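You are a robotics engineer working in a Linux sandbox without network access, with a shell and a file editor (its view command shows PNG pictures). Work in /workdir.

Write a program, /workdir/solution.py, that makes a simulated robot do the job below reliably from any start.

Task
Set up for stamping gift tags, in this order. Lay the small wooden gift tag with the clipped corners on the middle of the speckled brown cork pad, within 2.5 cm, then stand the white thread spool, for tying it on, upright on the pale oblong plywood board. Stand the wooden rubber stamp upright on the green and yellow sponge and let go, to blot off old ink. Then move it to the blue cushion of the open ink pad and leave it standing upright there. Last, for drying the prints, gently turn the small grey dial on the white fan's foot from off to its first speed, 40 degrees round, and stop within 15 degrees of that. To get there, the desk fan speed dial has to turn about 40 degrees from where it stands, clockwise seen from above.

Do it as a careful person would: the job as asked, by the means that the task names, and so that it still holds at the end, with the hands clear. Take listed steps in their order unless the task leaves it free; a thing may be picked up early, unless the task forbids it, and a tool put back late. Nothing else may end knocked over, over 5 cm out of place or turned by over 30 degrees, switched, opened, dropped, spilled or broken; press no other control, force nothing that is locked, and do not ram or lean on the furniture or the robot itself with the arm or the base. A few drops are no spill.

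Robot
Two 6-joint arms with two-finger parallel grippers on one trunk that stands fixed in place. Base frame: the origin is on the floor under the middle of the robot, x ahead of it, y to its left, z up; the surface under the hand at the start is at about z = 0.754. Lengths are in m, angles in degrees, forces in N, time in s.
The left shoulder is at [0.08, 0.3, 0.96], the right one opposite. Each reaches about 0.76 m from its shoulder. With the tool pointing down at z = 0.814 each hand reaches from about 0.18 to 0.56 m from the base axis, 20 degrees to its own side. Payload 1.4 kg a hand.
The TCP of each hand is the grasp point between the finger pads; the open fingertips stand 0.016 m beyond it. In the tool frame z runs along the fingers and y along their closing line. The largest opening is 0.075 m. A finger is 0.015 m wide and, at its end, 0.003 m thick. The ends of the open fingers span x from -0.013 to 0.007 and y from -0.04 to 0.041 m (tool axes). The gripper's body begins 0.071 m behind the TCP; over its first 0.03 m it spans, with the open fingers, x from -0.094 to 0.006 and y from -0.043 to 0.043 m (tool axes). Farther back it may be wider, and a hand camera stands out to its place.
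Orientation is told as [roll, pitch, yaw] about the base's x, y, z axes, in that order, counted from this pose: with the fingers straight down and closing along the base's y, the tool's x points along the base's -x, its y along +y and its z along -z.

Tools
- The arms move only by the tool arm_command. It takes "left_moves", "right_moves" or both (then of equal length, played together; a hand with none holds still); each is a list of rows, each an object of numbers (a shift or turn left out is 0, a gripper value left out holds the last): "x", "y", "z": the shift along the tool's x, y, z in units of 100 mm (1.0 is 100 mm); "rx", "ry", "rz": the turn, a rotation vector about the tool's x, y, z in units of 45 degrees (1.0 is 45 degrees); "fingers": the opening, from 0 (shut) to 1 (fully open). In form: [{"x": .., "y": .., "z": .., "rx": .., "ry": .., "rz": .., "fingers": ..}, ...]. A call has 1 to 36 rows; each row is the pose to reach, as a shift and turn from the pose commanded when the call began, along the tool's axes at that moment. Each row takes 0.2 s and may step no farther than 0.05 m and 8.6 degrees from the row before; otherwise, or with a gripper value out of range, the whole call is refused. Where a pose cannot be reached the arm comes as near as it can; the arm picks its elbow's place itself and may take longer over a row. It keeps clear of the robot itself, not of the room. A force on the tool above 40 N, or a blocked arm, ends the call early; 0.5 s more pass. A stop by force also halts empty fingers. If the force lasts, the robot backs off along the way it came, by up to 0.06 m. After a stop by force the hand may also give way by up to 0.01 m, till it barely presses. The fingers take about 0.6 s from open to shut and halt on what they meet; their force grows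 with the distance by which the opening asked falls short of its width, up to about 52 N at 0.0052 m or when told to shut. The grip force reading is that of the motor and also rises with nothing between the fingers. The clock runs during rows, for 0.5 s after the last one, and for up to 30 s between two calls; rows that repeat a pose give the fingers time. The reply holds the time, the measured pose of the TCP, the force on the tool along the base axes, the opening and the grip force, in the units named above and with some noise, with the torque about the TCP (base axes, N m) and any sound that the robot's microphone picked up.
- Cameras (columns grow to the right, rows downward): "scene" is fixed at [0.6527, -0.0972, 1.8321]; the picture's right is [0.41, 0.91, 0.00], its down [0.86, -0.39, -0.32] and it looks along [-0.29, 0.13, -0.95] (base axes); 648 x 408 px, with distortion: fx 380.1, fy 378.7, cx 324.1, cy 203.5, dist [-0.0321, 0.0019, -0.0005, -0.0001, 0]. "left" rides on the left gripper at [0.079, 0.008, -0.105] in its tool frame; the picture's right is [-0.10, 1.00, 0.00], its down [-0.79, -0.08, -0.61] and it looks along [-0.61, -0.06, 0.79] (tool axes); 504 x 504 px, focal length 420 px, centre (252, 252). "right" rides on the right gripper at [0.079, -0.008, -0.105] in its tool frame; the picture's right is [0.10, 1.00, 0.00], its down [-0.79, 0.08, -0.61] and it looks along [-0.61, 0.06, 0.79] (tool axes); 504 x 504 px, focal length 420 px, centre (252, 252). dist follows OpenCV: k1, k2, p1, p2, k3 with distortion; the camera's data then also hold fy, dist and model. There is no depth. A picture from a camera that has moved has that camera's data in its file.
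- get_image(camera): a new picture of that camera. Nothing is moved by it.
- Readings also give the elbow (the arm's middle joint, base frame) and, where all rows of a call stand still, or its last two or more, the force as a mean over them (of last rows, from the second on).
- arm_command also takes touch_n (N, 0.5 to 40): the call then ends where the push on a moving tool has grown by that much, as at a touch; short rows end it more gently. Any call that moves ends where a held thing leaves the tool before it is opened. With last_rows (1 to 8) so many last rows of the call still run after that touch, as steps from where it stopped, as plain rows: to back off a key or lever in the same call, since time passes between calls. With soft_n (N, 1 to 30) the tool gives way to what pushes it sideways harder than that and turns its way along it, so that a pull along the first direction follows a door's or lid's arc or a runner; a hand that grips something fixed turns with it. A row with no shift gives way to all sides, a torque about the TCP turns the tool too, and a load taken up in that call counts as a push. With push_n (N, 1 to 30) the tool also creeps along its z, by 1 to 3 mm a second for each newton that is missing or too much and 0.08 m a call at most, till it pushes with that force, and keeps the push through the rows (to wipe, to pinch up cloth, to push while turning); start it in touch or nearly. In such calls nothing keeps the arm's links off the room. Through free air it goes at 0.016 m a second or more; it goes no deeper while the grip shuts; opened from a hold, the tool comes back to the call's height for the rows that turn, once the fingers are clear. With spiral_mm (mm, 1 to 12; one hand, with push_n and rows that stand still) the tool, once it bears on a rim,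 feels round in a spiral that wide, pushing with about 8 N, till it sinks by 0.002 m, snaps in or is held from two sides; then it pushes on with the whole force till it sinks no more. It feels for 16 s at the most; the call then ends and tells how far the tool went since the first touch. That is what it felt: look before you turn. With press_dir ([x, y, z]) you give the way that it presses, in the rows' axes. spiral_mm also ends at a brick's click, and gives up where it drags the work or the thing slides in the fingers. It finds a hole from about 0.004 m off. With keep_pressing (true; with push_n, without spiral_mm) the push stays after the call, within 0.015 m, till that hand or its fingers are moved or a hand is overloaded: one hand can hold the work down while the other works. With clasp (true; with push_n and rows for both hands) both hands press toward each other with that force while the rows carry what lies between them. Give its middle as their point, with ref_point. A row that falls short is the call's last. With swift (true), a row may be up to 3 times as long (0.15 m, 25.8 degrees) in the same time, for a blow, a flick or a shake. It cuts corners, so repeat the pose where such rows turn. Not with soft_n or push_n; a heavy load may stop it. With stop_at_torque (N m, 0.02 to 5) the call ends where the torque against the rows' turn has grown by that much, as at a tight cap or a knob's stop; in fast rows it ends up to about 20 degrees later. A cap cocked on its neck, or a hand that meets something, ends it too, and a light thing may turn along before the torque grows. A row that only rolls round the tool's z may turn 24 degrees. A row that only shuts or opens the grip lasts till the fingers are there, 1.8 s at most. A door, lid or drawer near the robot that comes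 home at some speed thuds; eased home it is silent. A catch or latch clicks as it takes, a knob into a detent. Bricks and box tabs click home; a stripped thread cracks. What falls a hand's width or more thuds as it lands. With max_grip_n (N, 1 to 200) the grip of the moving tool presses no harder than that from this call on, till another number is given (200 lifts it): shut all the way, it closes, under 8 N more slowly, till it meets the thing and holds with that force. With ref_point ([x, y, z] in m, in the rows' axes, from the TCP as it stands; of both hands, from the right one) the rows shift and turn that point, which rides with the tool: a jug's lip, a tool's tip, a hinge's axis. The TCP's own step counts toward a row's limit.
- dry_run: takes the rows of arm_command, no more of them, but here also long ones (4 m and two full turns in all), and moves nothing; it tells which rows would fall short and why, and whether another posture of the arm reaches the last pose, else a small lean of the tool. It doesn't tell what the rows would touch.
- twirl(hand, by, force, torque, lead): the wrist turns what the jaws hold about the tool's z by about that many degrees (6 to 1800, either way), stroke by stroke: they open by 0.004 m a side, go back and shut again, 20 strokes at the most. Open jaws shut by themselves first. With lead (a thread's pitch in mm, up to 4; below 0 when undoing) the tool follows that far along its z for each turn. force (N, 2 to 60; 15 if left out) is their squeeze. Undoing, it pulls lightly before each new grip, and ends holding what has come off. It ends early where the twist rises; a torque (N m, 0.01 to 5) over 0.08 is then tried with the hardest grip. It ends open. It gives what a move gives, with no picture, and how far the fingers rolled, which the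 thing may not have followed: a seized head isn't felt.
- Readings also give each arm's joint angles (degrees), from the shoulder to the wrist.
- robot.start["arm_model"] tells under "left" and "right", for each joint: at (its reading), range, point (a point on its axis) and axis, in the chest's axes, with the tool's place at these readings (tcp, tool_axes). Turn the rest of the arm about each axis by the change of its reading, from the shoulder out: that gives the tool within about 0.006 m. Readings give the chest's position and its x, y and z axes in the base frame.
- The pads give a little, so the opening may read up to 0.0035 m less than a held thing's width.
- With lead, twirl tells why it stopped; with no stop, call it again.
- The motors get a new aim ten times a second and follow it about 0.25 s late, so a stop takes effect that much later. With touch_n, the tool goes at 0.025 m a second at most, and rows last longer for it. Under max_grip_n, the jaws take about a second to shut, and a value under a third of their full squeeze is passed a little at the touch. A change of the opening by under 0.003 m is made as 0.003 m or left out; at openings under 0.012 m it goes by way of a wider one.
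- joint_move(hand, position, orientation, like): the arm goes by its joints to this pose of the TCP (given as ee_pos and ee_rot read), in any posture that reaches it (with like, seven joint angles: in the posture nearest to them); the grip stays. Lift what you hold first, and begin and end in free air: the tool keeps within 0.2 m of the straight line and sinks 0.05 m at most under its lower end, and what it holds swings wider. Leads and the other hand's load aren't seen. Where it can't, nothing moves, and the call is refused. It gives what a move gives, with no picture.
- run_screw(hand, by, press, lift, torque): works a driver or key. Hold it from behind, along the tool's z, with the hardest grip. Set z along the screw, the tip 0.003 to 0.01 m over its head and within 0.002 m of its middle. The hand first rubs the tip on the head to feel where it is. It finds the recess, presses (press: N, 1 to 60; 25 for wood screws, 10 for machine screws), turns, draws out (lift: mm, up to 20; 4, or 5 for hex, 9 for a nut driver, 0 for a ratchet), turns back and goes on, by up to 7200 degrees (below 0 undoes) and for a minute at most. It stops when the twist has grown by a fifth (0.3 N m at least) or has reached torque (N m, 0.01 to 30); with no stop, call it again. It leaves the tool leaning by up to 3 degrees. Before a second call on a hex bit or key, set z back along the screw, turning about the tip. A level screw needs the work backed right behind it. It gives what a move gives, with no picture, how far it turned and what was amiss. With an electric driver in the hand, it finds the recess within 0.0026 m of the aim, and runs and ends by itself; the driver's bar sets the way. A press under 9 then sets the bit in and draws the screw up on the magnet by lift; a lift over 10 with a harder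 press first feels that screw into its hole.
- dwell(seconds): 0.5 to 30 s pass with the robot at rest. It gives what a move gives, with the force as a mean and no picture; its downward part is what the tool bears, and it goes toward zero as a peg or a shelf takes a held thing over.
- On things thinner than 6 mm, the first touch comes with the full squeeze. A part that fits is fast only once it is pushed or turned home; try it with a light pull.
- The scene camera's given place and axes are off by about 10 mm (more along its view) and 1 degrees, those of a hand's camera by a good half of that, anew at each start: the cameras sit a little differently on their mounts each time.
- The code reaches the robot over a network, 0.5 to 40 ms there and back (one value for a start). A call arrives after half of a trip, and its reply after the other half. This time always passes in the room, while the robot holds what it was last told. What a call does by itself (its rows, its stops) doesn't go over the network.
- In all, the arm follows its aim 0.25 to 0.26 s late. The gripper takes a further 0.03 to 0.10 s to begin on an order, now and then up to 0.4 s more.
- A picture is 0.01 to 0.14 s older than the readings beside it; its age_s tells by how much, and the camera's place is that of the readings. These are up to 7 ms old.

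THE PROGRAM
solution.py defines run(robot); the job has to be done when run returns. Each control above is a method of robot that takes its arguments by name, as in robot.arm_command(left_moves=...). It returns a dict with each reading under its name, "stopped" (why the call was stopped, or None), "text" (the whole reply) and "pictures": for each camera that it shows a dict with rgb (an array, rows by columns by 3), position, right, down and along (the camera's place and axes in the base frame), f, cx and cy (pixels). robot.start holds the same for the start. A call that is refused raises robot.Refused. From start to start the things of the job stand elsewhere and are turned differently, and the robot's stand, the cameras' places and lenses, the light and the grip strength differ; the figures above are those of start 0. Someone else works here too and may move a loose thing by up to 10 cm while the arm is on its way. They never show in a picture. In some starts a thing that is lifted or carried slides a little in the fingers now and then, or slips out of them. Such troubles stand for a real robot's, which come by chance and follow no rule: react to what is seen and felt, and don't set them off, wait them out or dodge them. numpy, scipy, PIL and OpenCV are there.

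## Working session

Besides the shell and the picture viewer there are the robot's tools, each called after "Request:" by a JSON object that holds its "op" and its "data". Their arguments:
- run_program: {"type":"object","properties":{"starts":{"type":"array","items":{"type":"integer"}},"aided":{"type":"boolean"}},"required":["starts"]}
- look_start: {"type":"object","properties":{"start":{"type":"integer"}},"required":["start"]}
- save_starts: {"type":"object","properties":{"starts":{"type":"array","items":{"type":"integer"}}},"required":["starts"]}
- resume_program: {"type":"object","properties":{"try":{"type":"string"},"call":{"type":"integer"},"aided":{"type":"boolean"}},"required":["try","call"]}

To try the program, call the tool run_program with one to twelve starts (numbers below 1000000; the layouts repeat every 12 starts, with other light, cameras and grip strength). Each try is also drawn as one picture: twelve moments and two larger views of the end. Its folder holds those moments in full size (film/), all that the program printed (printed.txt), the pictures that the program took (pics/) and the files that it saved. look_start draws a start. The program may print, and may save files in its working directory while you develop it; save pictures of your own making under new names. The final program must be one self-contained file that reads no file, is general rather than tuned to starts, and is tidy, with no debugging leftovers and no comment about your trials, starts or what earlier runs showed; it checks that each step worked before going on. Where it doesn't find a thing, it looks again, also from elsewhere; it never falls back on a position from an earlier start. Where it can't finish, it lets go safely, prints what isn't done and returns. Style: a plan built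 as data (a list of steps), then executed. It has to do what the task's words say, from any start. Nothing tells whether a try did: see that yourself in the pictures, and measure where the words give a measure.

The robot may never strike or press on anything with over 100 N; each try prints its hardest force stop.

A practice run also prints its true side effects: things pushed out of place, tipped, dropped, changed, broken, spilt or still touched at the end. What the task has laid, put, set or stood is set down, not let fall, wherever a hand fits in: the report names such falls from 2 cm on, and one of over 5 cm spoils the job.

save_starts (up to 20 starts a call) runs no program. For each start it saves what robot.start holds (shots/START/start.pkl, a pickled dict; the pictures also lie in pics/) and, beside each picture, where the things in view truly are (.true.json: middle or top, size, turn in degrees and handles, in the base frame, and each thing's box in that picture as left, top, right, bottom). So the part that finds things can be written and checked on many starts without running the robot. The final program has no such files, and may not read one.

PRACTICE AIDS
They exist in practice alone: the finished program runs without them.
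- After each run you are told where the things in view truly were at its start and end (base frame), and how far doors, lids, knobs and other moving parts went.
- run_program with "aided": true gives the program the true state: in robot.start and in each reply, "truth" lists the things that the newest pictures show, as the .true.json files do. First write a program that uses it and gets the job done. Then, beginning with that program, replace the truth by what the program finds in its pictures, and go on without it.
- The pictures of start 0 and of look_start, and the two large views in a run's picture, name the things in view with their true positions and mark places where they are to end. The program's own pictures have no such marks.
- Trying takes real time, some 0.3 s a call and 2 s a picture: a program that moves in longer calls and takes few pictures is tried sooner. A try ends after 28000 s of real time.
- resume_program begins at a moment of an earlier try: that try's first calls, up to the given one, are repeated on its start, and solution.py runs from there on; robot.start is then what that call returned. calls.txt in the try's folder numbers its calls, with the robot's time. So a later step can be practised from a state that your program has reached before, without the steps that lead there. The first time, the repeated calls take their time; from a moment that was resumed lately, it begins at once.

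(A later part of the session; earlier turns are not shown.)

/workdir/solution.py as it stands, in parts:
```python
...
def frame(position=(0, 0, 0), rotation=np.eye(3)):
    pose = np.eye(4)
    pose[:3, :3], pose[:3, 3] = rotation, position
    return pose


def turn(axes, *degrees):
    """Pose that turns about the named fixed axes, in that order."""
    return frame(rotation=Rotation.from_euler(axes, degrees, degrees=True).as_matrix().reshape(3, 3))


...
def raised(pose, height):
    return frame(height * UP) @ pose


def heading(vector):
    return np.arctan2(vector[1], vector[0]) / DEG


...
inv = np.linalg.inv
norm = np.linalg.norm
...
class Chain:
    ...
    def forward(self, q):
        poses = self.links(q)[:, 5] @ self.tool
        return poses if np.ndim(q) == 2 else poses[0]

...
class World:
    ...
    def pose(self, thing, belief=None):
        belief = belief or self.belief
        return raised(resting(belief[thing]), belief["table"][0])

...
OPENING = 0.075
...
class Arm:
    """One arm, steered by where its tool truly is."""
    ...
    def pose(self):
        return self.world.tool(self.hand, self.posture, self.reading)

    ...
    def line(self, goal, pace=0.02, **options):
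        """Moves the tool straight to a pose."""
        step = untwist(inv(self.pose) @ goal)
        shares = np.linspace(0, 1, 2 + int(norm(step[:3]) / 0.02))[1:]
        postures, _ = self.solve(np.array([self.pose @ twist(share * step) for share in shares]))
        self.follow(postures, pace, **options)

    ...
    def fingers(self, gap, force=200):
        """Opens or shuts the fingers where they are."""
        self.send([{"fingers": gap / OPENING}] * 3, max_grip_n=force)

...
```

Request:
{"op": "run_program", "data": {"starts": [16,17,18,20,21,22,23,24], "aided": true}}

```text
start 16: the program ran to its end; ended at 340 s after 206 calls; force stops 0; side effects: none; picture: runs/023_start16/film.png
truly, at the start (base frame, m): plywood gift tag middle [0.454, 0.106, 0.762], turned -90.0 degrees; cork pad middle [0.391, 0.315, 0.769], turned 136.0 degrees; thread spool middle [0.288, 0.291, 0.781], turned -99.0 degrees; plywood base board middle [0.57, 0.273, 0.764], turned -92.0 degrees; rubber stamp middle [0.436, -0.181, 0.799], turned -20.0 degrees; sponge middle [0.322, 0.03, 0.776]; ink top [0.564, 0.14, 0.774], turned -90.0 degrees; desk fan speed dial middle [0.665, -0.18, 0.807], turned to 0.0 degrees (shut 0.0, open 120.0); ice-cream stick middle [0.519, 0.455, 0.806], turned -65.0 degrees; rough wood block middle [0.512, 0.478, 0.782], turned -77.0 degrees; ink pad middle [0.6, 0.14, 0.768], turned -90.0 degrees; glue gun switch middle [0.535, -0.069, 0.862], slid to 0.0 (shut 0.0, open 0.008); hot glue gun middle [0.515, -0.054, 0.81], turned 142.0 degrees; desk fan vanes middle [0.693, -0.18, 1.025], turned to 0.0 degrees (shut 0.0, open 180.0); desk fan middle [0.735, -0.18, 0.959], turned -90.0 degrees; marker pen middle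 [0.745, 0.29, 0.769], turned -104.0 degrees
truly, at the end (base frame, m): plywood gift tag middle [0.393, 0.317, 0.78], turned -43.0 degrees; cork pad middle [0.395, 0.32, 0.769], turned 136.0 degrees; thread spool middle [0.573, 0.273, 0.79], turned -120.0 degrees; plywood base board middle [0.572, 0.272, 0.764], turned -91.0 degrees; rubber stamp middle [0.563, 0.14, 0.813], turned 91.0 degrees; sponge middle [0.322, 0.03, 0.776]; ink top [0.564, 0.14, 0.774], turned -90.0 degrees; desk fan speed dial middle [0.665, -0.18, 0.807], turned to 43.1 degrees (shut 0.0, open 120.0); ice-cream stick middle [0.519, 0.455, 0.806], turned -65.0 degrees; rough wood block middle [0.512, 0.478, 0.782], turned -77.0 degrees; art brush middle [0.68, -0.56, 0.865], turned -80.0 degrees
truly, parts that move: desk fan speed dial turns from 0 (shut) to 120 (open) degrees: 0 at the start, 0 to 43.1 on the way, 43.1 at the end; glue gun switch slides from 0 (shut) to 8 (open) mm: 0 at the start, 0 to 0 on the way, 0 at the end; desk fan vanes turns from 0 (shut) to 180 (open) degrees: 0 at the start, 0 to 37798.3 on the way, 37798.3 at the end; glue gun trigger slides from 0 (shut) to 12 (open) mm: -0 at the start, -0 to -0 on the way, -0 at the end
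Done: put the gift tag on the cork pad.
Done: put the thread spool on the plywood board.
Done: put the rubber stamp on the sponge.
Done: put the rubber stamp on the ink cushion.
Done: turn the speed dial by 40 degrees.

start 17: the program ran to its end; ended at 335 s after 199 calls; force stops 0; side effects: none; picture: runs/023_start17/film.png
truly, at the start (base frame, m): plywood gift tag middle [0.431, 0.083, 0.762], turned -90.0 degrees; cork pad middle [0.43, 0.283, 0.769], turned -136.0 degrees; thread spool middle [0.337, 0.231, 0.781], turned 71.0 degrees; plywood base board middle [0.578, 0.261, 0.764], turned 112.0 degrees; rubber stamp middle [0.36, -0.231, 0.799], turned -174.0 degrees; sponge middle [0.296, 0.009, 0.776]; ink top [0.552, 0.057, 0.774], turned -2.0 degrees; desk fan speed dial middle [0.665, -0.23, 0.807], turned to 0.0 degrees (shut 0.0, open 120.0); ice-cream stick middle [0.519, 0.405, 0.806], turned -65.0 degrees; drawing pin middle [0.516, 0.44, 0.81], turned -70.0 degrees; rough wood block middle [0.512, 0.428, 0.782], turned -77.0 degrees; hot glue gun middle [0.515, -0.104, 0.81], turned 142.0 degrees; glue gun trigger middle [0.521, -0.108, 0.799], slid to -0.0 (shut 0.0, open 0.012); ink pad middle [0.553, 0.093, 0.768], turned -2.0 degrees; desk fan vanes middle [0.693, -0.23, 1.025], turned to 0.0 degrees (shut 0.0, open 180.0); desk fan middle [0.735, -0.23, 0.959], turned -90.0 degrees
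truly, at the end (base frame, m): plywood gift tag middle [0.427, 0.284, 0.78], turned -116.0 degrees; cork pad middle [0.429, 0.283, 0.769], turned -136.0 degrees; thread spool middle [0.577, 0.262, 0.79], turned 175.0 degrees; plywood base board middle [0.578, 0.261, 0.764], turned 112.0 degrees; rubber stamp middle [0.552, 0.059, 0.813], turned -1.0 degrees; sponge middle [0.295, 0.009, 0.776]; ink top [0.552, 0.057, 0.774], turned -2.0 degrees; desk fan speed dial middle [0.665, -0.23, 0.807], turned to 41.9 degrees (shut 0.0, open 120.0); rough wood block middle [0.512, 0.428, 0.782], turned -77.0 degrees; ice-cream stick middle [0.519, 0.405, 0.806], turned -65.0 degrees; chequered paper vanes middle [0.53, 0.815, 0.769], its own corners [[0.421, 0.866, 0.765], [0.479, 0.706, 0.764], [0.536, 0.812, 0.765], [0.581, 0.924, 0.764]], 79% lying open; chequered pinwheel hub middle [0.53, 0.815, 0.763], turned to 0.0 degrees (shut 0.0, open 360.0)
truly, parts that move: desk fan speed dial turns from 0 (shut) to 120 (open) degrees: 0 at the start, 0 to 41.9 on the way, 41.9 at the end; glue gun trigger slides from 0 (shut) to 12 (open) mm: -0 at the start, -0 to -0 on the way, -0 at the end; desk fan vanes turns from 0 (shut) to 180 (open) degrees: 0 at the start, 0 to 34386 on the way, 34386 at the end; chequered pinwheel hub turns from 0 (shut) to 360 (open) degrees: 0 at the start, 0 to 0 on the way, 0 at the end; glue gun switch slides from 0 (shut) to 8 (open) mm: 0 at the start, 0 to 0 on the way, 0 at the end
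Done: put the gift tag on the cork pad.
Done: put the thread spool on the plywood board.
Done: put the rubber stamp on the sponge.
Done: put the rubber stamp on the ink cushion.
Done: turn the speed dial by 40 degrees.

start 18: the program ran to its end; ended at 354 s after 210 calls; force stops 0; side effects: none; picture: runs/023_start18/film.png
truly, at the start (base frame, m): plywood gift tag middle [0.406, 0.052, 0.762], turned -90.0 degrees; cork pad middle [0.417, 0.272, 0.769], turned -149.0 degrees; thread spool middle [0.375, 0.179, 0.781], turned 91.0 degrees; plywood base board middle [0.63, 0.251, 0.764], turned 92.0 degrees; rubber stamp middle [0.31, -0.153, 0.799], turned 66.0 degrees; sponge middle [0.26, -0.01, 0.776]; ink top [0.558, 0.031, 0.774], turned -8.0 degrees; desk fan speed dial middle [0.665, -0.23, 0.807], turned to 0.0 degrees (shut 0.0, open 120.0); ice-cream stick middle [0.519, 0.405, 0.806], turned -65.0 degrees; drawing pin middle [0.516, 0.44, 0.81], turned -70.0 degrees; rough wood block middle [0.512, 0.428, 0.782], turned -77.0 degrees; hot glue gun middle [0.515, -0.104, 0.81], turned 142.0 degrees; glue gun trigger middle [0.521, -0.108, 0.799], slid to -0.0 (shut 0.0, open 0.012); ink pad middle [0.563, 0.067, 0.768], turned -8.0 degrees; desk fan vanes middle [0.693, -0.23, 1.025], turned to 0.0 degrees (shut 0.0, open 180.0); desk fan middle [0.735, -0.23, 0.959], turned -90.0 degrees
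truly, at the end (base frame, m): plywood gift tag middle [0.421, 0.279, 0.78], turned 31.0 degrees; cork pad middle [0.416, 0.277, 0.769], turned -149.0 degrees; thread spool middle [0.632, 0.251, 0.79], turned 11.0 degrees; plywood base board middle [0.63, 0.251, 0.764], turned 92.0 degrees; rubber stamp middle [0.559, 0.031, 0.813], turned 172.0 degrees; sponge middle [0.259, -0.009, 0.776]; ink top [0.558, 0.031, 0.774], turned -8.0 degrees; desk fan speed dial middle [0.665, -0.23, 0.807], turned to 41.9 degrees (shut 0.0, open 120.0); rough wood block middle [0.512, 0.428, 0.782], turned -77.0 degrees; ice-cream stick middle [0.519, 0.405, 0.806], turned -65.0 degrees; chequered paper vanes middle [0.53, 0.815, 0.769], its own corners [[0.421, 0.866, 0.765], [0.479, 0.706, 0.764], [0.536, 0.812, 0.765], [0.581, 0.924, 0.764]], 79% lying open; art brush middle [0.68, -0.61, 0.865], turned -80.0 degrees; chequered pinwheel hub middle [0.53, 0.815, 0.763], turned to 0.0 degrees (shut 0.0, open 360.0)
truly, parts that move: desk fan speed dial turns from 0 (shut) to 120 (open) degrees: 0 at the start, 0 to 41.9 on the way, 41.9 at the end; glue gun trigger slides from 0 (shut) to 12 (open) mm: -0 at the start, -0 to -0 on the way, -0 at the end; desk fan vanes turns from 0 (shut) to 180 (open) degrees: 0 at the start, 0 to 36408.1 on the way, 36408.1 at the end; chequered pinwheel hub turns from 0 (shut) to 360 (open) degrees: 0 at the start, 0 to 0 on the way, 0 at the end; glue gun switch slides from 0 (shut) to 8 (open) mm: 0 at the start, 0 to 0 on the way, 0 at the end
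Done: put the gift tag on the cork pad.
Done: put the thread spool on the plywood board.
Done: put the rubber stamp on the sponge.
Done: put the rubber stamp on the ink cushion.
Done: turn the speed dial by 40 degrees.

start 20: the program ran to its end; ended at 357 s after 217 calls; force stops 0; side effects: none; picture: runs/023_start20/film.png
truly, at the start (base frame, m): plywood gift tag middle [0.431, 0.106, 0.762], turned -90.0 degrees; cork pad middle [0.418, 0.305, 0.769], turned 157.0 degrees; thread spool middle [0.365, 0.138, 0.781], turned 77.0 degrees; plywood base board middle [0.561, 0.315, 0.764], turned -179.0 degrees; rubber stamp middle [0.417, -0.249, 0.799], turned -57.0 degrees; sponge middle [0.237, -0.028, 0.776]; ink top [0.585, 0.157, 0.774], turned -111.0 degrees; desk fan speed dial middle [0.665, -0.18, 0.807], turned to 0.0 degrees (shut 0.0, open 120.0); ice-cream stick middle [0.519, 0.455, 0.806], turned -65.0 degrees; rough wood block middle [0.512, 0.478, 0.782], turned -77.0 degrees; ink pad middle [0.619, 0.144, 0.768], turned -111.0 degrees; hot glue gun middle [0.515, -0.054, 0.81], turned 142.0 degrees; desk fan vanes middle [0.693, -0.18, 1.025], turned to 0.0 degrees (shut 0.0, open 180.0); desk fan middle [0.735, -0.18, 0.959], turned -90.0 degrees; marker pen middle [0.745, 0.29, 0.769], turned -104.0 degrees; art brush middle [0.68, -0.56, 0.865], turned -80.0 degrees
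truly, at the end (base frame, m): plywood gift tag middle [0.419, 0.304, 0.78], turned -22.0 degrees; cork pad middle [0.418, 0.305, 0.769], turned 157.0 degrees; thread spool middle [0.562, 0.315, 0.79], turned -22.0 degrees; plywood base board middle [0.561, 0.315, 0.764], turned -179.0 degrees; rubber stamp middle [0.584, 0.158, 0.813], turned 68.0 degrees; sponge middle [0.231, -0.033, 0.776]; ink top [0.585, 0.157, 0.774], turned -111.0 degrees; desk fan speed dial middle [0.665, -0.18, 0.807], turned to 42.6 degrees (shut 0.0, open 120.0); rough wood block middle [0.512, 0.478, 0.782], turned -77.0 degrees; ice-cream stick middle [0.519, 0.455, 0.806], turned -65.0 degrees; art brush middle [0.68, -0.56, 0.865], turned -80.0 degrees
truly, parts that move: desk fan speed dial turns from 0 (shut) to 120 (open) degrees: 0 at the start, 0 to 42.6 on the way, 42.6 at the end; desk fan vanes turns from 0 (shut) to 180 (open) degrees: 0 at the start, 0 to 37166.4 on the way, 37166.4 at the end; glue gun trigger slides from 0 (shut) to 12 (open) mm: -0 at the start, -0 to -0 on the way, -0 at the end; glue gun switch slides from 0 (shut) to 8 (open) mm: 0 at the start, 0 to 0 on the way, 0 at the end
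Done: put the gift tag on the cork pad.
Done: put the thread spool on the plywood board.
Done: put the rubber stamp on the sponge.
Done: put the rubber stamp on the ink cushion.
Done: turn the speed dial by 40 degrees.

start 21: the program ran to its end; ended at 319 s after 192 calls; force stops 0; side effects: none; picture: runs/023_start21/film.png
truly, at the start (base frame, m): plywood gift tag middle [0.476, 0.137, 0.762], turned -90.0 degrees; cork pad middle [0.446, 0.32, 0.769], turned -85.0 degrees; thread spool middle [0.369, 0.186, 0.781], turned 32.0 degrees; plywood base board middle [0.584, 0.295, 0.764], turned 141.0 degrees; rubber stamp middle [0.294, -0.066, 0.799], turned 173.0 degrees; sponge middle [0.289, 0.031, 0.776]; ink top [0.599, 0.108, 0.775], turned -75.0 degrees; desk fan speed dial middle [0.665, -0.18, 0.807], turned to 0.0 degrees (shut 0.0, open 120.0); rough wood block middle [0.512, 0.478, 0.782], turned -77.0 degrees; hot glue gun middle [0.515, -0.054, 0.81], turned 142.0 degrees; ink pad middle [0.634, 0.117, 0.771], turned -75.0 degrees; desk fan vanes middle [0.693, -0.18, 1.025], turned to 0.0 degrees (shut 0.0, open 180.0); desk fan middle [0.735, -0.18, 0.959], turned -90.0 degrees; marker pen middle [0.745, 0.29, 0.769], turned -104.0 degrees; art brush middle [0.68, -0.56, 0.865], turned -80.0 degrees; pin tin middle [0.775, 0.47, 0.768], turned -90.0 degrees
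truly, at the end (base frame, m): plywood gift tag middle [0.446, 0.319, 0.78], turned -85.0 degrees; cork pad middle [0.446, 0.32, 0.769], turned -85.0 degrees; thread spool middle [0.585, 0.296, 0.79], turned 53.0 degrees; plywood base board middle [0.584, 0.295, 0.764], turned 141.0 degrees; rubber stamp middle [0.601, 0.11, 0.815], turned -75.0 degrees; sponge middle [0.289, 0.032, 0.776]; ink top [0.599, 0.108, 0.775], turned -75.0 degrees; desk fan speed dial middle [0.665, -0.18, 0.807], turned to 42.3 degrees (shut 0.0, open 120.0); ice-cream stick middle [0.519, 0.455, 0.806], turned -65.0 degrees; rough wood block middle [0.512, 0.478, 0.782], turned -77.0 degrees; art brush middle [0.68, -0.56, 0.865], turned -80.0 degrees
truly, parts that move: desk fan speed dial turns from 0 (shut) to 120 (open) degrees: 0 at the start, 0 to 42.3 on the way, 42.3 at the end; desk fan vanes turns from 0 (shut) to 180 (open) degrees: 0 at the start, 0 to 34739.9 on the way, 34739.9 at the end; glue gun switch slides from 0 (shut) to 8 (open) mm: 0 at the start, 0 to 0 on the way, 0 at the end; glue gun trigger slides from 0 (shut) to 12 (open) mm: -0 at the start, -0 to -0 on the way, -0 at the end
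Setback: the gift tag left the fingers.
Done: put the gift tag on the cork pad.
Done: put the thread spool on the plywood board.
Done: put the rubber stamp on the sponge.
Done: put the rubber stamp on the ink cushion.
Done: turn the speed dial by 40 degrees.

start 22: the program ran to its end; ended at 352 s after 211 calls; force stops 0; side effects: none; picture: runs/023_start22/film.png
truly, at the start (base frame, m): plywood gift tag middle [0.507, 0.093, 0.762], turned -90.0 degrees; cork pad middle [0.478, 0.26, 0.769], turned 125.0 degrees; thread spool middle [0.28, 0.125, 0.781], turned 34.0 degrees; plywood base board middle [0.662, 0.262, 0.764], turned 160.0 degrees; rubber stamp middle [0.338, -0.194, 0.799], turned 85.0 degrees; sponge middle [0.307, -0.036, 0.776]; ink top [0.754, 0.079, 0.778], turned 71.0 degrees; desk fan speed dial middle [0.715, -0.23, 0.807], turned to 0.0 degrees (shut 0.0, open 120.0); ice-cream stick middle [0.569, 0.405, 0.806], turned -65.0 degrees; rough wood block middle [0.562, 0.428, 0.782], turned -77.0 degrees; hot glue gun middle [0.563, -0.089, 0.81], turned 162.0 degrees; desk fan vanes middle [0.743, -0.23, 1.025], turned to 0.0 degrees (shut 0.0, open 180.0); desk fan middle [0.785, -0.23, 0.959], turned -90.0 degrees; marker pen middle [0.795, 0.24, 0.769], turned -104.0 degrees; ink pad middle [0.72, 0.09, 0.772], turned 71.0 degrees
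truly, at the end (base frame, m): plywood gift tag middle [0.479, 0.263, 0.78], turned -53.0 degrees; cork pad middle [0.483, 0.264, 0.769], turned 124.0 degrees; thread spool middle [0.662, 0.26, 0.79], turned 165.0 degrees; plywood base board middle [0.662, 0.262, 0.764], turned 160.0 degrees; rubber stamp middle [0.76, 0.078, 0.817], turned -110.0 degrees; sponge middle [0.302, -0.039, 0.776]; ink top [0.756, 0.079, 0.778], turned 71.0 degrees; desk fan speed dial middle [0.715, -0.23, 0.807], turned to 43.3 degrees (shut 0.0, open 120.0); rough wood block middle [0.562, 0.428, 0.782], turned -77.0 degrees; ice-cream stick middle [0.569, 0.405, 0.806], turned -65.0 degrees; chequered paper vanes middle [0.58, 0.815, 0.769], its own corners [[0.471, 0.866, 0.765], [0.529, 0.706, 0.764], [0.586, 0.812, 0.765], [0.631, 0.924, 0.764]], 79% lying open
truly, parts that move: desk fan speed dial turns from 0 (shut) to 120 (open) degrees: 0 at the start, 0 to 43.3 on the way, 43.3 at the end; desk fan vanes turns from 0 (shut) to 180 (open) degrees: 0 at the start, 0 to 37949.9 on the way, 37949.9 at the end; glue gun switch slides from 0 (shut) to 8 (open) mm: 0 at the start, 0 to 0 on the way, 0 at the end; glue gun trigger slides from 0 (shut) to 12 (open) mm: -0 at the start, -0 to -0 on the way, -0 at the end
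Done: put the gift tag on the cork pad.
Done: put the thread spool on the plywood board.
Done: put the rubber stamp on the sponge.
Done: put the rubber stamp on the ink cushion.
Done: turn the speed dial by 40 degrees.

start 23: the program ran to its end; ended at 347 s after 206 calls; force stops 0; side effects: none; picture: runs/023_start23/film.png
truly, at the start (base frame, m): plywood gift tag middle [0.409, 0.138, 0.762], turned -90.0 degrees; cork pad middle [0.432, 0.291, 0.769], turned -173.0 degrees; thread spool middle [0.335, 0.27, 0.781], turned -138.0 degrees; plywood base board middle [0.564, 0.273, 0.764], turned 92.0 degrees; rubber stamp middle [0.349, -0.172, 0.799], turned 108.0 degrees; sponge middle [0.309, -0.043, 0.776]; ink top [0.576, 0.105, 0.774], turned 92.0 degrees; desk fan speed dial middle [0.665, -0.18, 0.807], turned to 0.0 degrees (shut 0.0, open 120.0); rough wood block middle [0.512, 0.478, 0.782], turned -77.0 degrees; ink pad middle [0.54, 0.104, 0.768], turned 92.0 degrees; hot glue gun middle [0.515, -0.054, 0.81], turned 142.0 degrees; desk fan vanes middle [0.693, -0.18, 1.025], turned to 0.0 degrees (shut 0.0, open 180.0); desk fan middle [0.735, -0.18, 0.959], turned -90.0 degrees; marker pen middle [0.745, 0.29, 0.769], turned -104.0 degrees; art brush middle [0.68, -0.56, 0.865], turned -80.0 degrees; pin tin middle [0.775, 0.47, 0.768], turned -90.0 degrees
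truly, at the end (base frame, m): plywood gift tag middle [0.434, 0.296, 0.78], turned 6.0 degrees; cork pad middle [0.431, 0.297, 0.769], turned -172.0 degrees; thread spool middle [0.567, 0.274, 0.79], turned 114.0 degrees; plywood base board middle [0.564, 0.273, 0.764], turned 92.0 degrees; rubber stamp middle [0.579, 0.105, 0.813], turned 92.0 degrees; sponge middle [0.309, -0.043, 0.776]; ink top [0.577, 0.105, 0.774], turned 92.0 degrees; desk fan speed dial middle [0.665, -0.18, 0.807], turned to 42.7 degrees (shut 0.0, open 120.0); ice-cream stick middle [0.519, 0.455, 0.806], turned -65.0 degrees; rough wood block middle [0.512, 0.478, 0.782], turned -77.0 degrees; art brush middle [0.68, -0.56, 0.865], turned -80.0 degrees; chequered paper vanes middle [0.53, 0.865, 0.769], its own corners [[0.421, 0.916, 0.765], [0.479, 0.756, 0.764], [0.536, 0.862, 0.765], [0.581, 0.974, 0.764]], 79% lying open; chequered pinwheel hub middle [0.53, 0.865, 0.763], turned to 0.0 degrees (shut 0.0, open 360.0)
truly, parts that move: desk fan speed dial turns from 0 (shut) to 120 (open) degrees: 0 at the start, 0 to 42.7 on the way, 42.7 at the end; desk fan vanes turns from 0 (shut) to 180 (open) degrees: 0 at the start, 0 to 36231.2 on the way, 36231.2 at the end; glue gun trigger slides from 0 (shut) to 12 (open) mm: -0 at the start, -0 to -0 on the way, -0 at the end; glue gun switch slides from 0 (shut) to 8 (open) mm: 0 at the start, 0 to 0 on the way, 0 at the end; chequered pinwheel hub turns from 0 (shut) to 360 (open) degrees: 0 at the start, 0 to 0 on the way, 0 at the end
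Done: put the gift tag on the cork pad.
Done: put the thread spool on the plywood board.
Done: put the rubber stamp on the sponge.
Done: put the rubber stamp on the ink cushion.
Done: turn the speed dial by 40 degrees.

start 24: the program ran to its end; ended at 350 s after 206 calls; force stops 0; side effects: none; picture: runs/023_start24/film.png
truly, at the start (base frame, m): plywood gift tag middle [0.442, 0.158, 0.762], turned -90.0 degrees; cork pad middle [0.407, 0.273, 0.769], turned -99.0 degrees; thread spool middle [0.267, 0.217, 0.781], turned -157.0 degrees; plywood base board middle [0.637, 0.373, 0.764], turned 75.0 degrees; rubber stamp middle [0.269, -0.205, 0.799], turned -136.0 degrees; sponge middle [0.279, -0.114, 0.776]; ink top [0.705, 0.174, 0.774], turned 117.0 degrees; desk fan speed dial middle [0.665, -0.18, 0.807], turned to 0.0 degrees (shut 0.0, open 120.0); ice-cream stick middle [0.519, 0.455, 0.806], turned -65.0 degrees; rough wood block middle [0.512, 0.478, 0.782], turned -77.0 degrees; hot glue gun middle [0.515, -0.054, 0.81], turned 142.0 degrees; ink pad middle [0.673, 0.158, 0.768], turned 117.0 degrees; desk fan vanes middle [0.693, -0.18, 1.025], turned to 0.0 degrees (shut 0.0, open 180.0); desk fan middle [0.735, -0.18, 0.959], turned -90.0 degrees; marker pen middle [0.745, 0.29, 0.769], turned -104.0 degrees; art brush middle [0.68, -0.56, 0.865], turned -80.0 degrees
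truly, at the end (base frame, m): plywood gift tag middle [0.403, 0.271, 0.78], turned 81.0 degrees; cork pad middle [0.406, 0.273, 0.769], turned -98.0 degrees; thread spool middle [0.637, 0.374, 0.79], turned -46.0 degrees; plywood base board middle [0.637, 0.373, 0.764], turned 75.0 degrees; rubber stamp middle [0.7, 0.176, 0.813], turned -62.0 degrees; sponge middle [0.279, -0.115, 0.776]; ink top [0.707, 0.174, 0.774], turned 116.0 degrees; desk fan speed dial middle [0.665, -0.18, 0.807], turned to 43.6 degrees (shut 0.0, open 120.0); rough wood block middle [0.512, 0.478, 0.782], turned -77.0 degrees; ice-cream stick middle [0.519, 0.455, 0.806], turned -65.0 degrees; art brush middle [0.68, -0.56, 0.865], turned -80.0 degrees
truly, parts that move: desk fan speed dial turns from 0 (shut) to 120 (open) degrees: 0 at the start, 0 to 43.6 on the way, 43.6 at the end; desk fan vanes turns from 0 (shut) to 180 (open) degrees: 0 at the start, 0 to 35523.4 on the way, 35523.4 at the end; glue gun trigger slides from 0 (shut) to 12 (open) mm: -0 at the start, -0 to -0 on the way, -0 at the end; glue gun switch slides from 0 (shut) to 8 (open) mm: 0 at the start, 0 to 0 on the way, 0 at the end
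Done: put the gift tag on the cork pad.
Done: put the thread spool on the plywood board.
Done: put the rubber stamp on the sponge.
Done: put the rubber stamp on the ink cushion.
Done: turn the speed dial by 40 degrees.
```

```bash
cd /workdir && sed -n '10,/cork pad\.$/p' runs/023_start21/trace.txt | cut -c1-190; sed -n 30,48p runs/023_start21/calls.txt; for d in runs/023*; do grep "^\[.* put (" $d/trace.txt | sed 's/.*err//' | cut -c1-32 | tr '\n' ' '; echo; done
```

```text
[20 11s] choose 0.27 left put (0.435,0.328,0.793 az-84 t0)
[22 11s] left (0.439,0.324,0.845 az-76 t2)  pad*:-11,5
[24 12s] left (0.469,0.145,0.839 az-91 t0)  tag*:-8,4
[24 12s] holds put the gift tag on the cork pad [-0.1871 -0.0124  0.0005] 0.9999996197909337 0.1945739157610608
[24 12s] choose 0.26 left put (0.435,0.327,0.793 az-84 t0)
[27 12s] left (0.468,0.143,0.809 az-89 t0)  tag*:-8,3
[29 12s] touch [12.6  8.6] [-1.7  1.7  1.9] [-0.1 -0.1]
[30 12s] touch [8.6 5. ] [0.  0.9 1.9] [0.2 0.1]
[31 12s] touch [5.  1.6] [-1.6  1.5  1.7] [-0.4  0.1]
[32 12s] touch [1.6 1.4] [ 1.4 -0.1  3.3] [-0.3 -0. ]
[33 12s] touch [1.4 0.9] [0.2 0.1 6.4] [-0.4 -0.1]
[33 12s] take (0.468,0.142,0.775 az-89 t-0) err [-0.4 -0.1  0.9] 0.4deg f [0.2 0.1 6.4] gap 0.0749
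[36 13s] left (0.460,0.147,0.786 az-89 t-2)  MISSED-pad HELD true-pred [ 8. -4. -1.] tilt 2 yaw -1
[36 13s] glance 0.8 0.64
[39 13s] left (0.496,0.328,0.830 az-84 t-0)  pad*:-10,5 HELD true-pred [10. -7. -1.] tilt 1 yaw -1
[40] STOPPED stopped in row 7 (left hand): the held thing left the tool; the commanded pose is now the measured one
Setback: the gift tag left the fingers.
[44 15s] scene   sponge*:-6,1 cushion*:-8,8 board*:-10,8 pad*:-11,6 tag*:-12,4 spool*:-8,4 stamp*:-2,1 foot
[44 15s] choose 0.23 left put (0.435,0.328,0.793 az-84 t0)
[47 16s] left (0.433,0.325,0.858 az-86 t-0)  pad*:-11,6 tag*:-12,6
[47 16s] holds put the gift tag on the cork pad [-0.0011  0.0005  0.0172] 0.9999827858306808 0.006065458235537495
Done: put the gift tag on the cork pad.
30 54.4 s arm_command
31 55.6 s arm_command
32 56.7 s arm_command
33 57.8 s arm_command
34 59.7 s arm_command
35 61.2 s arm_command
36 61.3 s get_image
37 65.1 s arm_command
38 66.2 s arm_command
39 66.2 s get_image
40 69.5 s arm_command
41 70.8 s arm_command
42 72.1 s arm_command
43 78.6 s arm_command
44 78.6 s get_image
45 86.9 s arm_command
46 88.0 s arm_command
47 88.0 s get_image
48 91.8 s arm_command
[20 10s] choose 0.27 left put (0 [24 11s] choose 0.26 left put (0  [-0.2  0.   1.7] 0.1deg f [-2.1 [51 15s] choose 0.0 left put (0. [56 18s] choose 0.0 left put (0.  [ 1.4  0.4 -0.7] 0.4deg f [0.1  [82 23s] choose 0.22 right put ( [89 28s] choose 0.12 right put (  [ 1.9  1.4 -0.5] 0.8deg f [0.4  [118 33s] choose 0.07 left put ( [125 36s] choose 0.09 left put (  [-1.3  0.5  3.5] 0.3deg f [ 5.9 
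[20 9s] choose 0.86 left put (0. [25 11s] choose 0.75 left put (0  [-0.8  0.7 -0.2] 0.5deg f [-1.  [55 15s] choose 0.03 left put (0 [59 17s] choose 0.04 left put (0  [-2.   0.3  2.4] 0.3deg f [ 2.7 [82 23s] choose 0.28 right put ( [89 28s] choose 0.14 right put (  [1.6 5.6 2.1] 1.7deg f [0.8 0.  [113 33s] choose 0.09 left put ( [120 36s] choose 0.09 left put (  [ 0.8 -0.3  0.5] 0.3deg f [ 1.1 
[20 9s] choose 0.35 left put (0. [26 11s] choose 0.35 left put (0  [4.6 0.1 0.7] 0.9deg f [-0.8 -0 [58 15s] choose 0.2 left put (0. [65 17s] choose 0.22 left put (0  [ 0.2 -0.6 -1.1] 0.1deg f [-10. [89 23s] choose 0.59 right put ( [95 28s] choose 0.64 right put (  [ 1.4 -0.9 -0.5] 0.5deg f [0.   [120 33s] choose 0.64 left put ( [129 35s] choose 0.65 left put (  [ 1.5 -0.5  5.7] 0.4deg f [-3.4 
[20 9s] choose 0.63 left put (0. [28 10s] choose 0.67 left put (0  [ 0.  -0.1  1.4] 0.3deg f [-2.  [53 14s] choose 0.0 left put (0. [59 17s] choose 0.0 left put (0.  [ 0.9  0.5 -1.3] 0.7deg f [0.8  [83 22s] choose 1.6 right put (0 [90 27s] choose 0.49 right put (  [ 1.8  2.4 -0.4] 0.8deg f [-1.6 [121 32s] choose 0.14 left put ( [128 35s] choose 0.14 left put (  [ 0.4 -0.5  1.1] 0.4deg f [2.8  
[20 11s] choose 0.27 left put (0 [24 12s] choose 0.26 left put (0 [44 15s] choose 0.23 left put (0 [47 17s] choose 0.0 left put (0. [52 20s] choose 0.01 left put (0  [ 0.4  0.8 -0.9] 0.3deg f [ 3.6 [75 26s] choose 0.74 left put (0 [81 31s] choose 0.7 left put (0.  [ 4.5  2.5 -4.6] 1.5deg f [0.2  [107 36s] choose 0.29 left put ( [115 40s] choose 0.42 left put (  [1.5 0.3 0.7] 0.6deg f [ 2.4 -0 
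[20 8s] choose 0.28 left put (0. [24 10s] choose 0.28 left put (0  [-1.5 -0.5  1.9] 0.4deg f [1.5  [53 13s] choose 0.19 left put (0 [60 16s] choose 0.2 left put (0.  [1.6 0.6 4.1] 0.5deg f [-0.1  0 [83 21s] choose 3.35 right put ( [89 26s] choose 2.35 right put (  [-0.3  0.3  0.8] 0.7deg f [2.7  [117 30s] choose 2.17 left put ( [125 33s] choose 2.07 left put (  [ 2.4 -0.8  5.3] 0.7deg f [ 1.7 
[20 9s] choose 0.97 left put (0. [25 10s] choose 1.11 left put (0  [ 1.2 -0.8  2. ] 0.5deg f [-2.3 [57 14s] choose 0.0 left put (0. [63 17s] choose 0.0 left put (0.  [ 1.6 -0.5 -0.6] 0.6deg f [1.5  [87 22s] choose 0.09 right put ( [93 28s] choose 0.09 right put (  [ 4.  -2.9  0.3] 0.9deg f [-0.7 [115 32s] choose 0.09 left put ( [123 36s] choose 0.09 left put (  [ 1.6 -1.9 -1.7] 0.5deg f [ 4.4 
[20 8s] choose 0.27 left put (0. [24 10s] choose 0.27 left put (0  [-0.7  0.2  1.8] 0.1deg f [ 0.8 [52 14s] choose 0.16 left put (0 [57 16s] choose 0.19 left put (0  [ 1.1  0.1 -1.5] 0.3deg f [-4.8 [82 22s] choose 2.95 right put ( [88 26s] choose 3.01 right put (  [0.3 1.  0.4] 0.6deg f [-0.6 -0 [116 30s] choose 3.0 left put (0 [124 33s] choose 2.92 left put (  [0.  1.  0.9] 0.2deg f [-8.  1. 
```

```bash
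cd /workdir && cat > dev/exp4.py <<'EOF'


# dev: drops the carried thing once, part way
_keep = KEEP
PLAN = [PLAN[i] for i in _keep]
_follow = Arm.follow
_D = {"done": False}
def _dropping(self, postures, pace=0.03, **o):
    far = norm((self.chain.forward(postures[-1]) - self.pose)[:2, 3]) > 0.06
    if self.held and far and not _D["done"]:
        _D["n"] = _D.get("n", 0) + 1
        if _D["n"] > SKIP:
            _D["done"] = True
            rng = np.random.default_rng(int(abs(self.robot.start["left_ee_pos"][0] * 1e4 + self.robot.start["right_ee_pos"][2] * 1e5)) + SEED)
            ps = np.vstack([self.posture + self.offsets, postures])
            dense = np.vstack([np.linspace(a, b, 20, endpoint=False) for a, b in zip(ps, ps[1:])])
            run_ = np.r_[0, np.cumsum(norm(np.diff(self.chain.forward(dense)[:, :2, 3], axis=0), axis=1))]
            k = max(2, np.searchsorted(run_, rng.uniform(*SHARE) * run_[-1]))
            _follow(self, dense[1:k:2], pace)
            held, self.held = self.held, None
            if TILT:
                c = frame(self.pose[:3, 3]); self.line(c @ turn("z", heading(self.pose[:, 1])) @ turn("x", -TILT if self.pose[2, 2] < -0.9 else TILT * 0) @ turn("z", -heading(self.pose[:, 1])) @ inv(c) @ self.pose)
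            print("DROP", held.name, self.pose[:3, 3].round(3))
            self.fingers(OPENING)
            self.line(raised(self.pose, 0.03))
            self.held = held
            self.fingers(0, 20)
    return _follow(self, postures, pace, **o)
Arm.follow = _dropping
EOF
cat > mkx.sh <<'EOF'
#!/bin/sh
# mkx.sh KEEP SKIP TILT SHARE SEED
cd /workdir; (cat src/[a-h]_*.py; echo "KEEP, SKIP, TILT, SHARE, SEED = $1, $2, $3, $4, $5"; cat dev/exp4.py dev/logger.py) > solution.py; python3 -c "import solution"
EOF
sh mkx.sh "[1]" 0 45 "(0.1,0.9)" 0
```

```text
(no output)
```

Request:
{"op": "run_program", "data": {"starts": [25,26,27,28], "aided": true}}

```text
start 25: the program ran to its end; ended at 146 s after 78 calls; force stops 0; side effects: none; picture: runs/024_start25/film.png
truly, at the start (base frame, m): plywood gift tag middle [0.417, 0.131, 0.762], turned -90.0 degrees; cork pad middle [0.436, 0.242, 0.769], turned 4.0 degrees; thread spool middle [0.216, 0.165, 0.781], turned 107.0 degrees; plywood base board middle [0.638, 0.303, 0.764], turned 102.0 degrees; rubber stamp middle [0.4, -0.272, 0.799], turned -131.0 degrees; sponge middle [0.318, -0.083, 0.776]; ink top [0.64, 0.158, 0.774], turned 163.0 degrees; desk fan speed dial middle [0.665, -0.18, 0.807], turned to 0.0 degrees (shut 0.0, open 120.0); ice-cream stick middle [0.519, 0.455, 0.806], turned -65.0 degrees; rough wood block middle [0.512, 0.478, 0.782], turned -77.0 degrees; hot glue gun middle [0.515, -0.054, 0.81], turned 142.0 degrees; ink pad middle [0.63, 0.123, 0.768], turned 163.0 degrees; desk fan vanes middle [0.693, -0.18, 1.025], turned to 0.0 degrees (shut 0.0, open 180.0); desk fan middle [0.735, -0.18, 0.959], turned -90.0 degrees; marker pen middle [0.745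, 0.29, 0.769], turned -104.0 degrees; art brush middle [0.68, -0.56, 0.865], turned -80.0 degrees
truly, at the end (base frame, m): plywood gift tag middle [0.433, 0.133, 0.762], turned -90.0 degrees; cork pad middle [0.436, 0.242, 0.769], turned 4.0 degrees; thread spool middle [0.64, 0.306, 0.79], turned -65.0 degrees; plywood base board middle [0.638, 0.303, 0.764], turned 102.0 degrees; rubber stamp middle [0.4, -0.272, 0.799], turned -131.0 degrees; sponge middle [0.318, -0.083, 0.776]; ink top [0.64, 0.158, 0.774], turned 163.0 degrees; desk fan speed dial middle [0.665, -0.18, 0.807], turned to 0.0 degrees (shut 0.0, open 120.0); rough wood block middle [0.512, 0.478, 0.782], turned -77.0 degrees; ice-cream stick middle [0.519, 0.455, 0.806], turned -65.0 degrees; art brush middle [0.68, -0.56, 0.865], turned -80.0 degrees
truly, parts that move: desk fan speed dial turns from 0 (shut) to 120 (open) degrees: 0 at the start, 0 to 0 on the way, 0 at the end; desk fan vanes turns from 0 (shut) to 180 (open) degrees: 0 at the start, 0 to 0 on the way, 0 at the end; glue gun trigger slides from 0 (shut) to 12 (open) mm: -0 at the start, -0 to -0 on the way, -0 at the end; glue gun switch slides from 0 (shut) to 8 (open) mm: 0 at the start, 0 to 0 on the way, 0 at the end
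DROP thread spool [0.445 0.177 0.824]
Setback: the thread spool left the fingers.
Done: put the thread spool on the plywood board.

start 26: the program ran to its end; ended at 364 s after 178 calls; force stops 0; side effects: thread tipped; picture: runs/024_start26/film.png
truly, at the start (base frame, m): plywood gift tag middle [0.454, 0.093, 0.762], turned -90.0 degrees; cork pad middle [0.413, 0.2, 0.769], turned 67.0 degrees; thread spool middle [0.264, 0.178, 0.781], turned 34.0 degrees; plywood base board middle [0.584, 0.312, 0.764], turned -16.0 degrees; rubber stamp middle [0.409, -0.193, 0.799], turned 100.0 degrees; sponge middle [0.276, 0.05, 0.776]; ink top [0.625, 0.116, 0.774], turned -3.0 degrees; desk fan speed dial middle [0.665, -0.18, 0.807], turned to 0.0 degrees (shut 0.0, open 120.0); ice-cream stick middle [0.519, 0.455, 0.806], turned -65.0 degrees; rough wood block middle [0.512, 0.478, 0.782], turned -77.0 degrees; hot glue gun middle [0.515, -0.054, 0.81], turned 142.0 degrees; ink pad middle [0.627, 0.152, 0.768], turned -3.0 degrees; desk fan vanes middle [0.693, -0.18, 1.025], turned to 0.0 degrees (shut 0.0, open 180.0); desk fan middle [0.735, -0.18, 0.959], turned -90.0 degrees; marker pen middle [0.745, 0.29, 0.769], turned -104.0 degrees; art brush middle [0.68, -0.56, 0.865], turned -80.0 degrees
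truly, at the end (base frame, m): plywood gift tag middle [0.454, 0.093, 0.762], turned -90.0 degrees; cork pad middle [0.413, 0.2, 0.769], turned 66.0 degrees; thread spool middle [0.42, 0.261, 0.782], turned -60.0 degrees; plywood base board middle [0.584, 0.312, 0.764], turned -16.0 degrees; rubber stamp middle [0.409, -0.193, 0.799], turned 100.0 degrees; sponge middle [0.283, 0.043, 0.776]; ink top [0.625, 0.116, 0.774], turned -3.0 degrees; desk fan speed dial middle [0.665, -0.18, 0.807], turned to 0.0 degrees (shut 0.0, open 120.0); rough wood block middle [0.512, 0.478, 0.782], turned -77.0 degrees; ice-cream stick middle [0.519, 0.455, 0.806], turned -65.0 degrees; art brush middle [0.68, -0.56, 0.865], turned -80.0 degrees
truly, parts that move: desk fan speed dial turns from 0 (shut) to 120 (open) degrees: 0 at the start, 0 to 0 on the way, 0 at the end; desk fan vanes turns from 0 (shut) to 180 (open) degrees: 0 at the start, 0 to 0 on the way, 0 at the end; glue gun trigger slides from 0 (shut) to 12 (open) mm: -0 at the start, -0 to -0 on the way, -0 at the end; glue gun switch slides from 0 (shut) to 8 (open) mm: 0 at the start, 0 to 0 on the way, 0 at the end
DROP thread spool [0.314 0.188 0.826]
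Setback: the thread spool left the fingers.
Setback: the fingers didn't close on the thread spool.
Setback: the thread spool left the fingers.
Setback: the thread spool doesn't show from close by.
Setback: the thread spool doesn't show from close by.
Setback: the thread spool is nowhere to be seen.
Setback: the thread spool is nowhere to be seen.
Setback: no hand can take the thread spool to the plywood board.
Setback: no hand can take the thread spool to the plywood board.
Setback: no hand can take the thread spool to the plywood board.
Not done: put the thread spool on the plywood board.

start 27: the program ran to its end; ended at 132 s after 77 calls; force stops 0; side effects: thread tipped; picture: runs/024_start27/film.png
truly, at the start (base frame, m): plywood gift tag middle [0.411, 0.097, 0.762], turned -90.0 degrees; cork pad middle [0.45, 0.293, 0.769], turned 51.0 degrees; thread spool middle [0.355, 0.298, 0.781], turned -55.0 degrees; plywood base board middle [0.636, 0.356, 0.764], turned 86.0 degrees; rubber stamp middle [0.338, -0.234, 0.799], turned -175.0 degrees; sponge middle [0.236, -0.067, 0.776]; ink top [0.55, 0.124, 0.774], turned -91.0 degrees; desk fan speed dial middle [0.665, -0.18, 0.807], turned to 0.0 degrees (shut 0.0, open 120.0); ice-cream stick middle [0.519, 0.455, 0.806], turned -65.0 degrees; rough wood block middle [0.512, 0.478, 0.782], turned -77.0 degrees; ink pad middle [0.586, 0.123, 0.768], turned -91.0 degrees; hot glue gun middle [0.515, -0.054, 0.81], turned 142.0 degrees; desk fan vanes middle [0.693, -0.18, 1.025], turned to 0.0 degrees (shut 0.0, open 180.0); desk fan middle [0.735, -0.18, 0.959], turned -90.0 degrees; marker pen middle [0.745, 0.29, 0.769], turned -104.0 degrees; art brush middle [0.68, -0.56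, 0.865], turned -80.0 degrees
truly, at the end (base frame, m): plywood gift tag middle [0.411, 0.097, 0.762], turned -90.0 degrees; cork pad middle [0.435, 0.241, 0.769], turned 56.0 degrees; thread spool middle [0.639, 0.355, 0.79], turned -119.0 degrees; plywood base board middle [0.639, 0.356, 0.764], turned 86.0 degrees; rubber stamp middle [0.338, -0.234, 0.799], turned -175.0 degrees; sponge middle [0.236, -0.067, 0.776]; ink top [0.55, 0.124, 0.774], turned -91.0 degrees; desk fan speed dial middle [0.665, -0.18, 0.807], turned to 0.0 degrees (shut 0.0, open 120.0); rough wood block middle [0.512, 0.478, 0.782], turned -77.0 degrees; ice-cream stick middle [0.519, 0.455, 0.806], turned -65.0 degrees; art brush middle [0.68, -0.56, 0.865], turned -80.0 degrees
truly, parts that move: desk fan speed dial turns from 0 (shut) to 120 (open) degrees: 0 at the start, 0 to 0 on the way, 0 at the end; desk fan vanes turns from 0 (shut) to 180 (open) degrees: 0 at the start, 0 to 0 on the way, 0 at the end; glue gun trigger slides from 0 (shut) to 12 (open) mm: -0 at the start, -0 to -0 on the way, -0 at the end; glue gun switch slides from 0 (shut) to 8 (open) mm: 0 at the start, 0 to 0 on the way, 0 at the end
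DROP thread spool [0.386 0.303 0.82 ]
Setback: the thread spool left the fingers.
Done: put the thread spool on the plywood board.

start 28: the program ran to its end; ended at 195 s after 94 calls; force stops 0; side effects: thread tipped; picture: runs/024_start28/film.png
truly, at the start (base frame, m): plywood gift tag middle [0.454, 0.106, 0.762], turned -90.0 degrees; cork pad middle [0.391, 0.315, 0.769], turned 136.0 degrees; thread spool middle [0.288, 0.291, 0.781], turned -99.0 degrees; plywood base board middle [0.57, 0.273, 0.764], turned -92.0 degrees; rubber stamp middle [0.436, -0.181, 0.799], turned -20.0 degrees; sponge middle [0.322, 0.03, 0.776]; ink top [0.564, 0.14, 0.774], turned -90.0 degrees; desk fan speed dial middle [0.665, -0.18, 0.807], turned to 0.0 degrees (shut 0.0, open 120.0); rough wood block middle [0.512, 0.478, 0.782], turned -77.0 degrees; ink pad middle [0.6, 0.14, 0.768], turned -90.0 degrees; hot glue gun middle [0.515, -0.054, 0.81], turned 142.0 degrees; desk fan vanes middle [0.693, -0.18, 1.025], turned to 0.0 degrees (shut 0.0, open 180.0); desk fan middle [0.735, -0.18, 0.959], turned -90.0 degrees; marker pen middle [0.745, 0.29, 0.769], turned -104.0 degrees; art brush middle [0.68, -0.56, 0.865], turned -80.0 degrees; pin tin middle [0.775, 0.47, 0.768], turned -90.0 degrees
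truly, at the end (base frame, m): plywood gift tag middle [0.454, 0.106, 0.762], turned -90.0 degrees; cork pad middle [0.397, 0.328, 0.769], turned 137.0 degrees; thread spool middle [0.569, 0.277, 0.79], turned 42.0 degrees; plywood base board middle [0.576, 0.272, 0.764], turned -91.0 degrees; rubber stamp middle [0.436, -0.181, 0.799], turned -20.0 degrees; sponge middle [0.322, 0.03, 0.776]; ink top [0.564, 0.14, 0.774], turned -90.0 degrees; desk fan speed dial middle [0.665, -0.18, 0.807], turned to 0.0 degrees (shut 0.0, open 120.0); rough wood block middle [0.512, 0.478, 0.782], turned -77.0 degrees; ice-cream stick middle [0.519, 0.455, 0.806], turned -65.0 degrees; art brush middle [0.68, -0.56, 0.865], turned -80.0 degrees; chequered paper vanes middle [0.53, 0.865, 0.769], its own corners [[0.421, 0.916, 0.765], [0.479, 0.756, 0.764], [0.536, 0.862, 0.765], [0.581, 0.974, 0.764]], 79% lying open
truly, parts that move: desk fan speed dial turns from 0 (shut) to 120 (open) degrees: 0 at the start, 0 to 0 on the way, 0 at the end; desk fan vanes turns from 0 (shut) to 180 (open) degrees: 0 at the start, 0 to 0 on the way, 0 at the end; glue gun trigger slides from 0 (shut) to 12 (open) mm: -0 at the start, -0 to -0 on the way, -0 at the end; glue gun switch slides from 0 (shut) to 8 (open) mm: 0 at the start, 0 to 0 on the way, 0 at the end
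DROP thread spool [0.406 0.325 0.831]
Setback: the thread spool left the fingers.
Done: put the thread spool on the plywood board.
```

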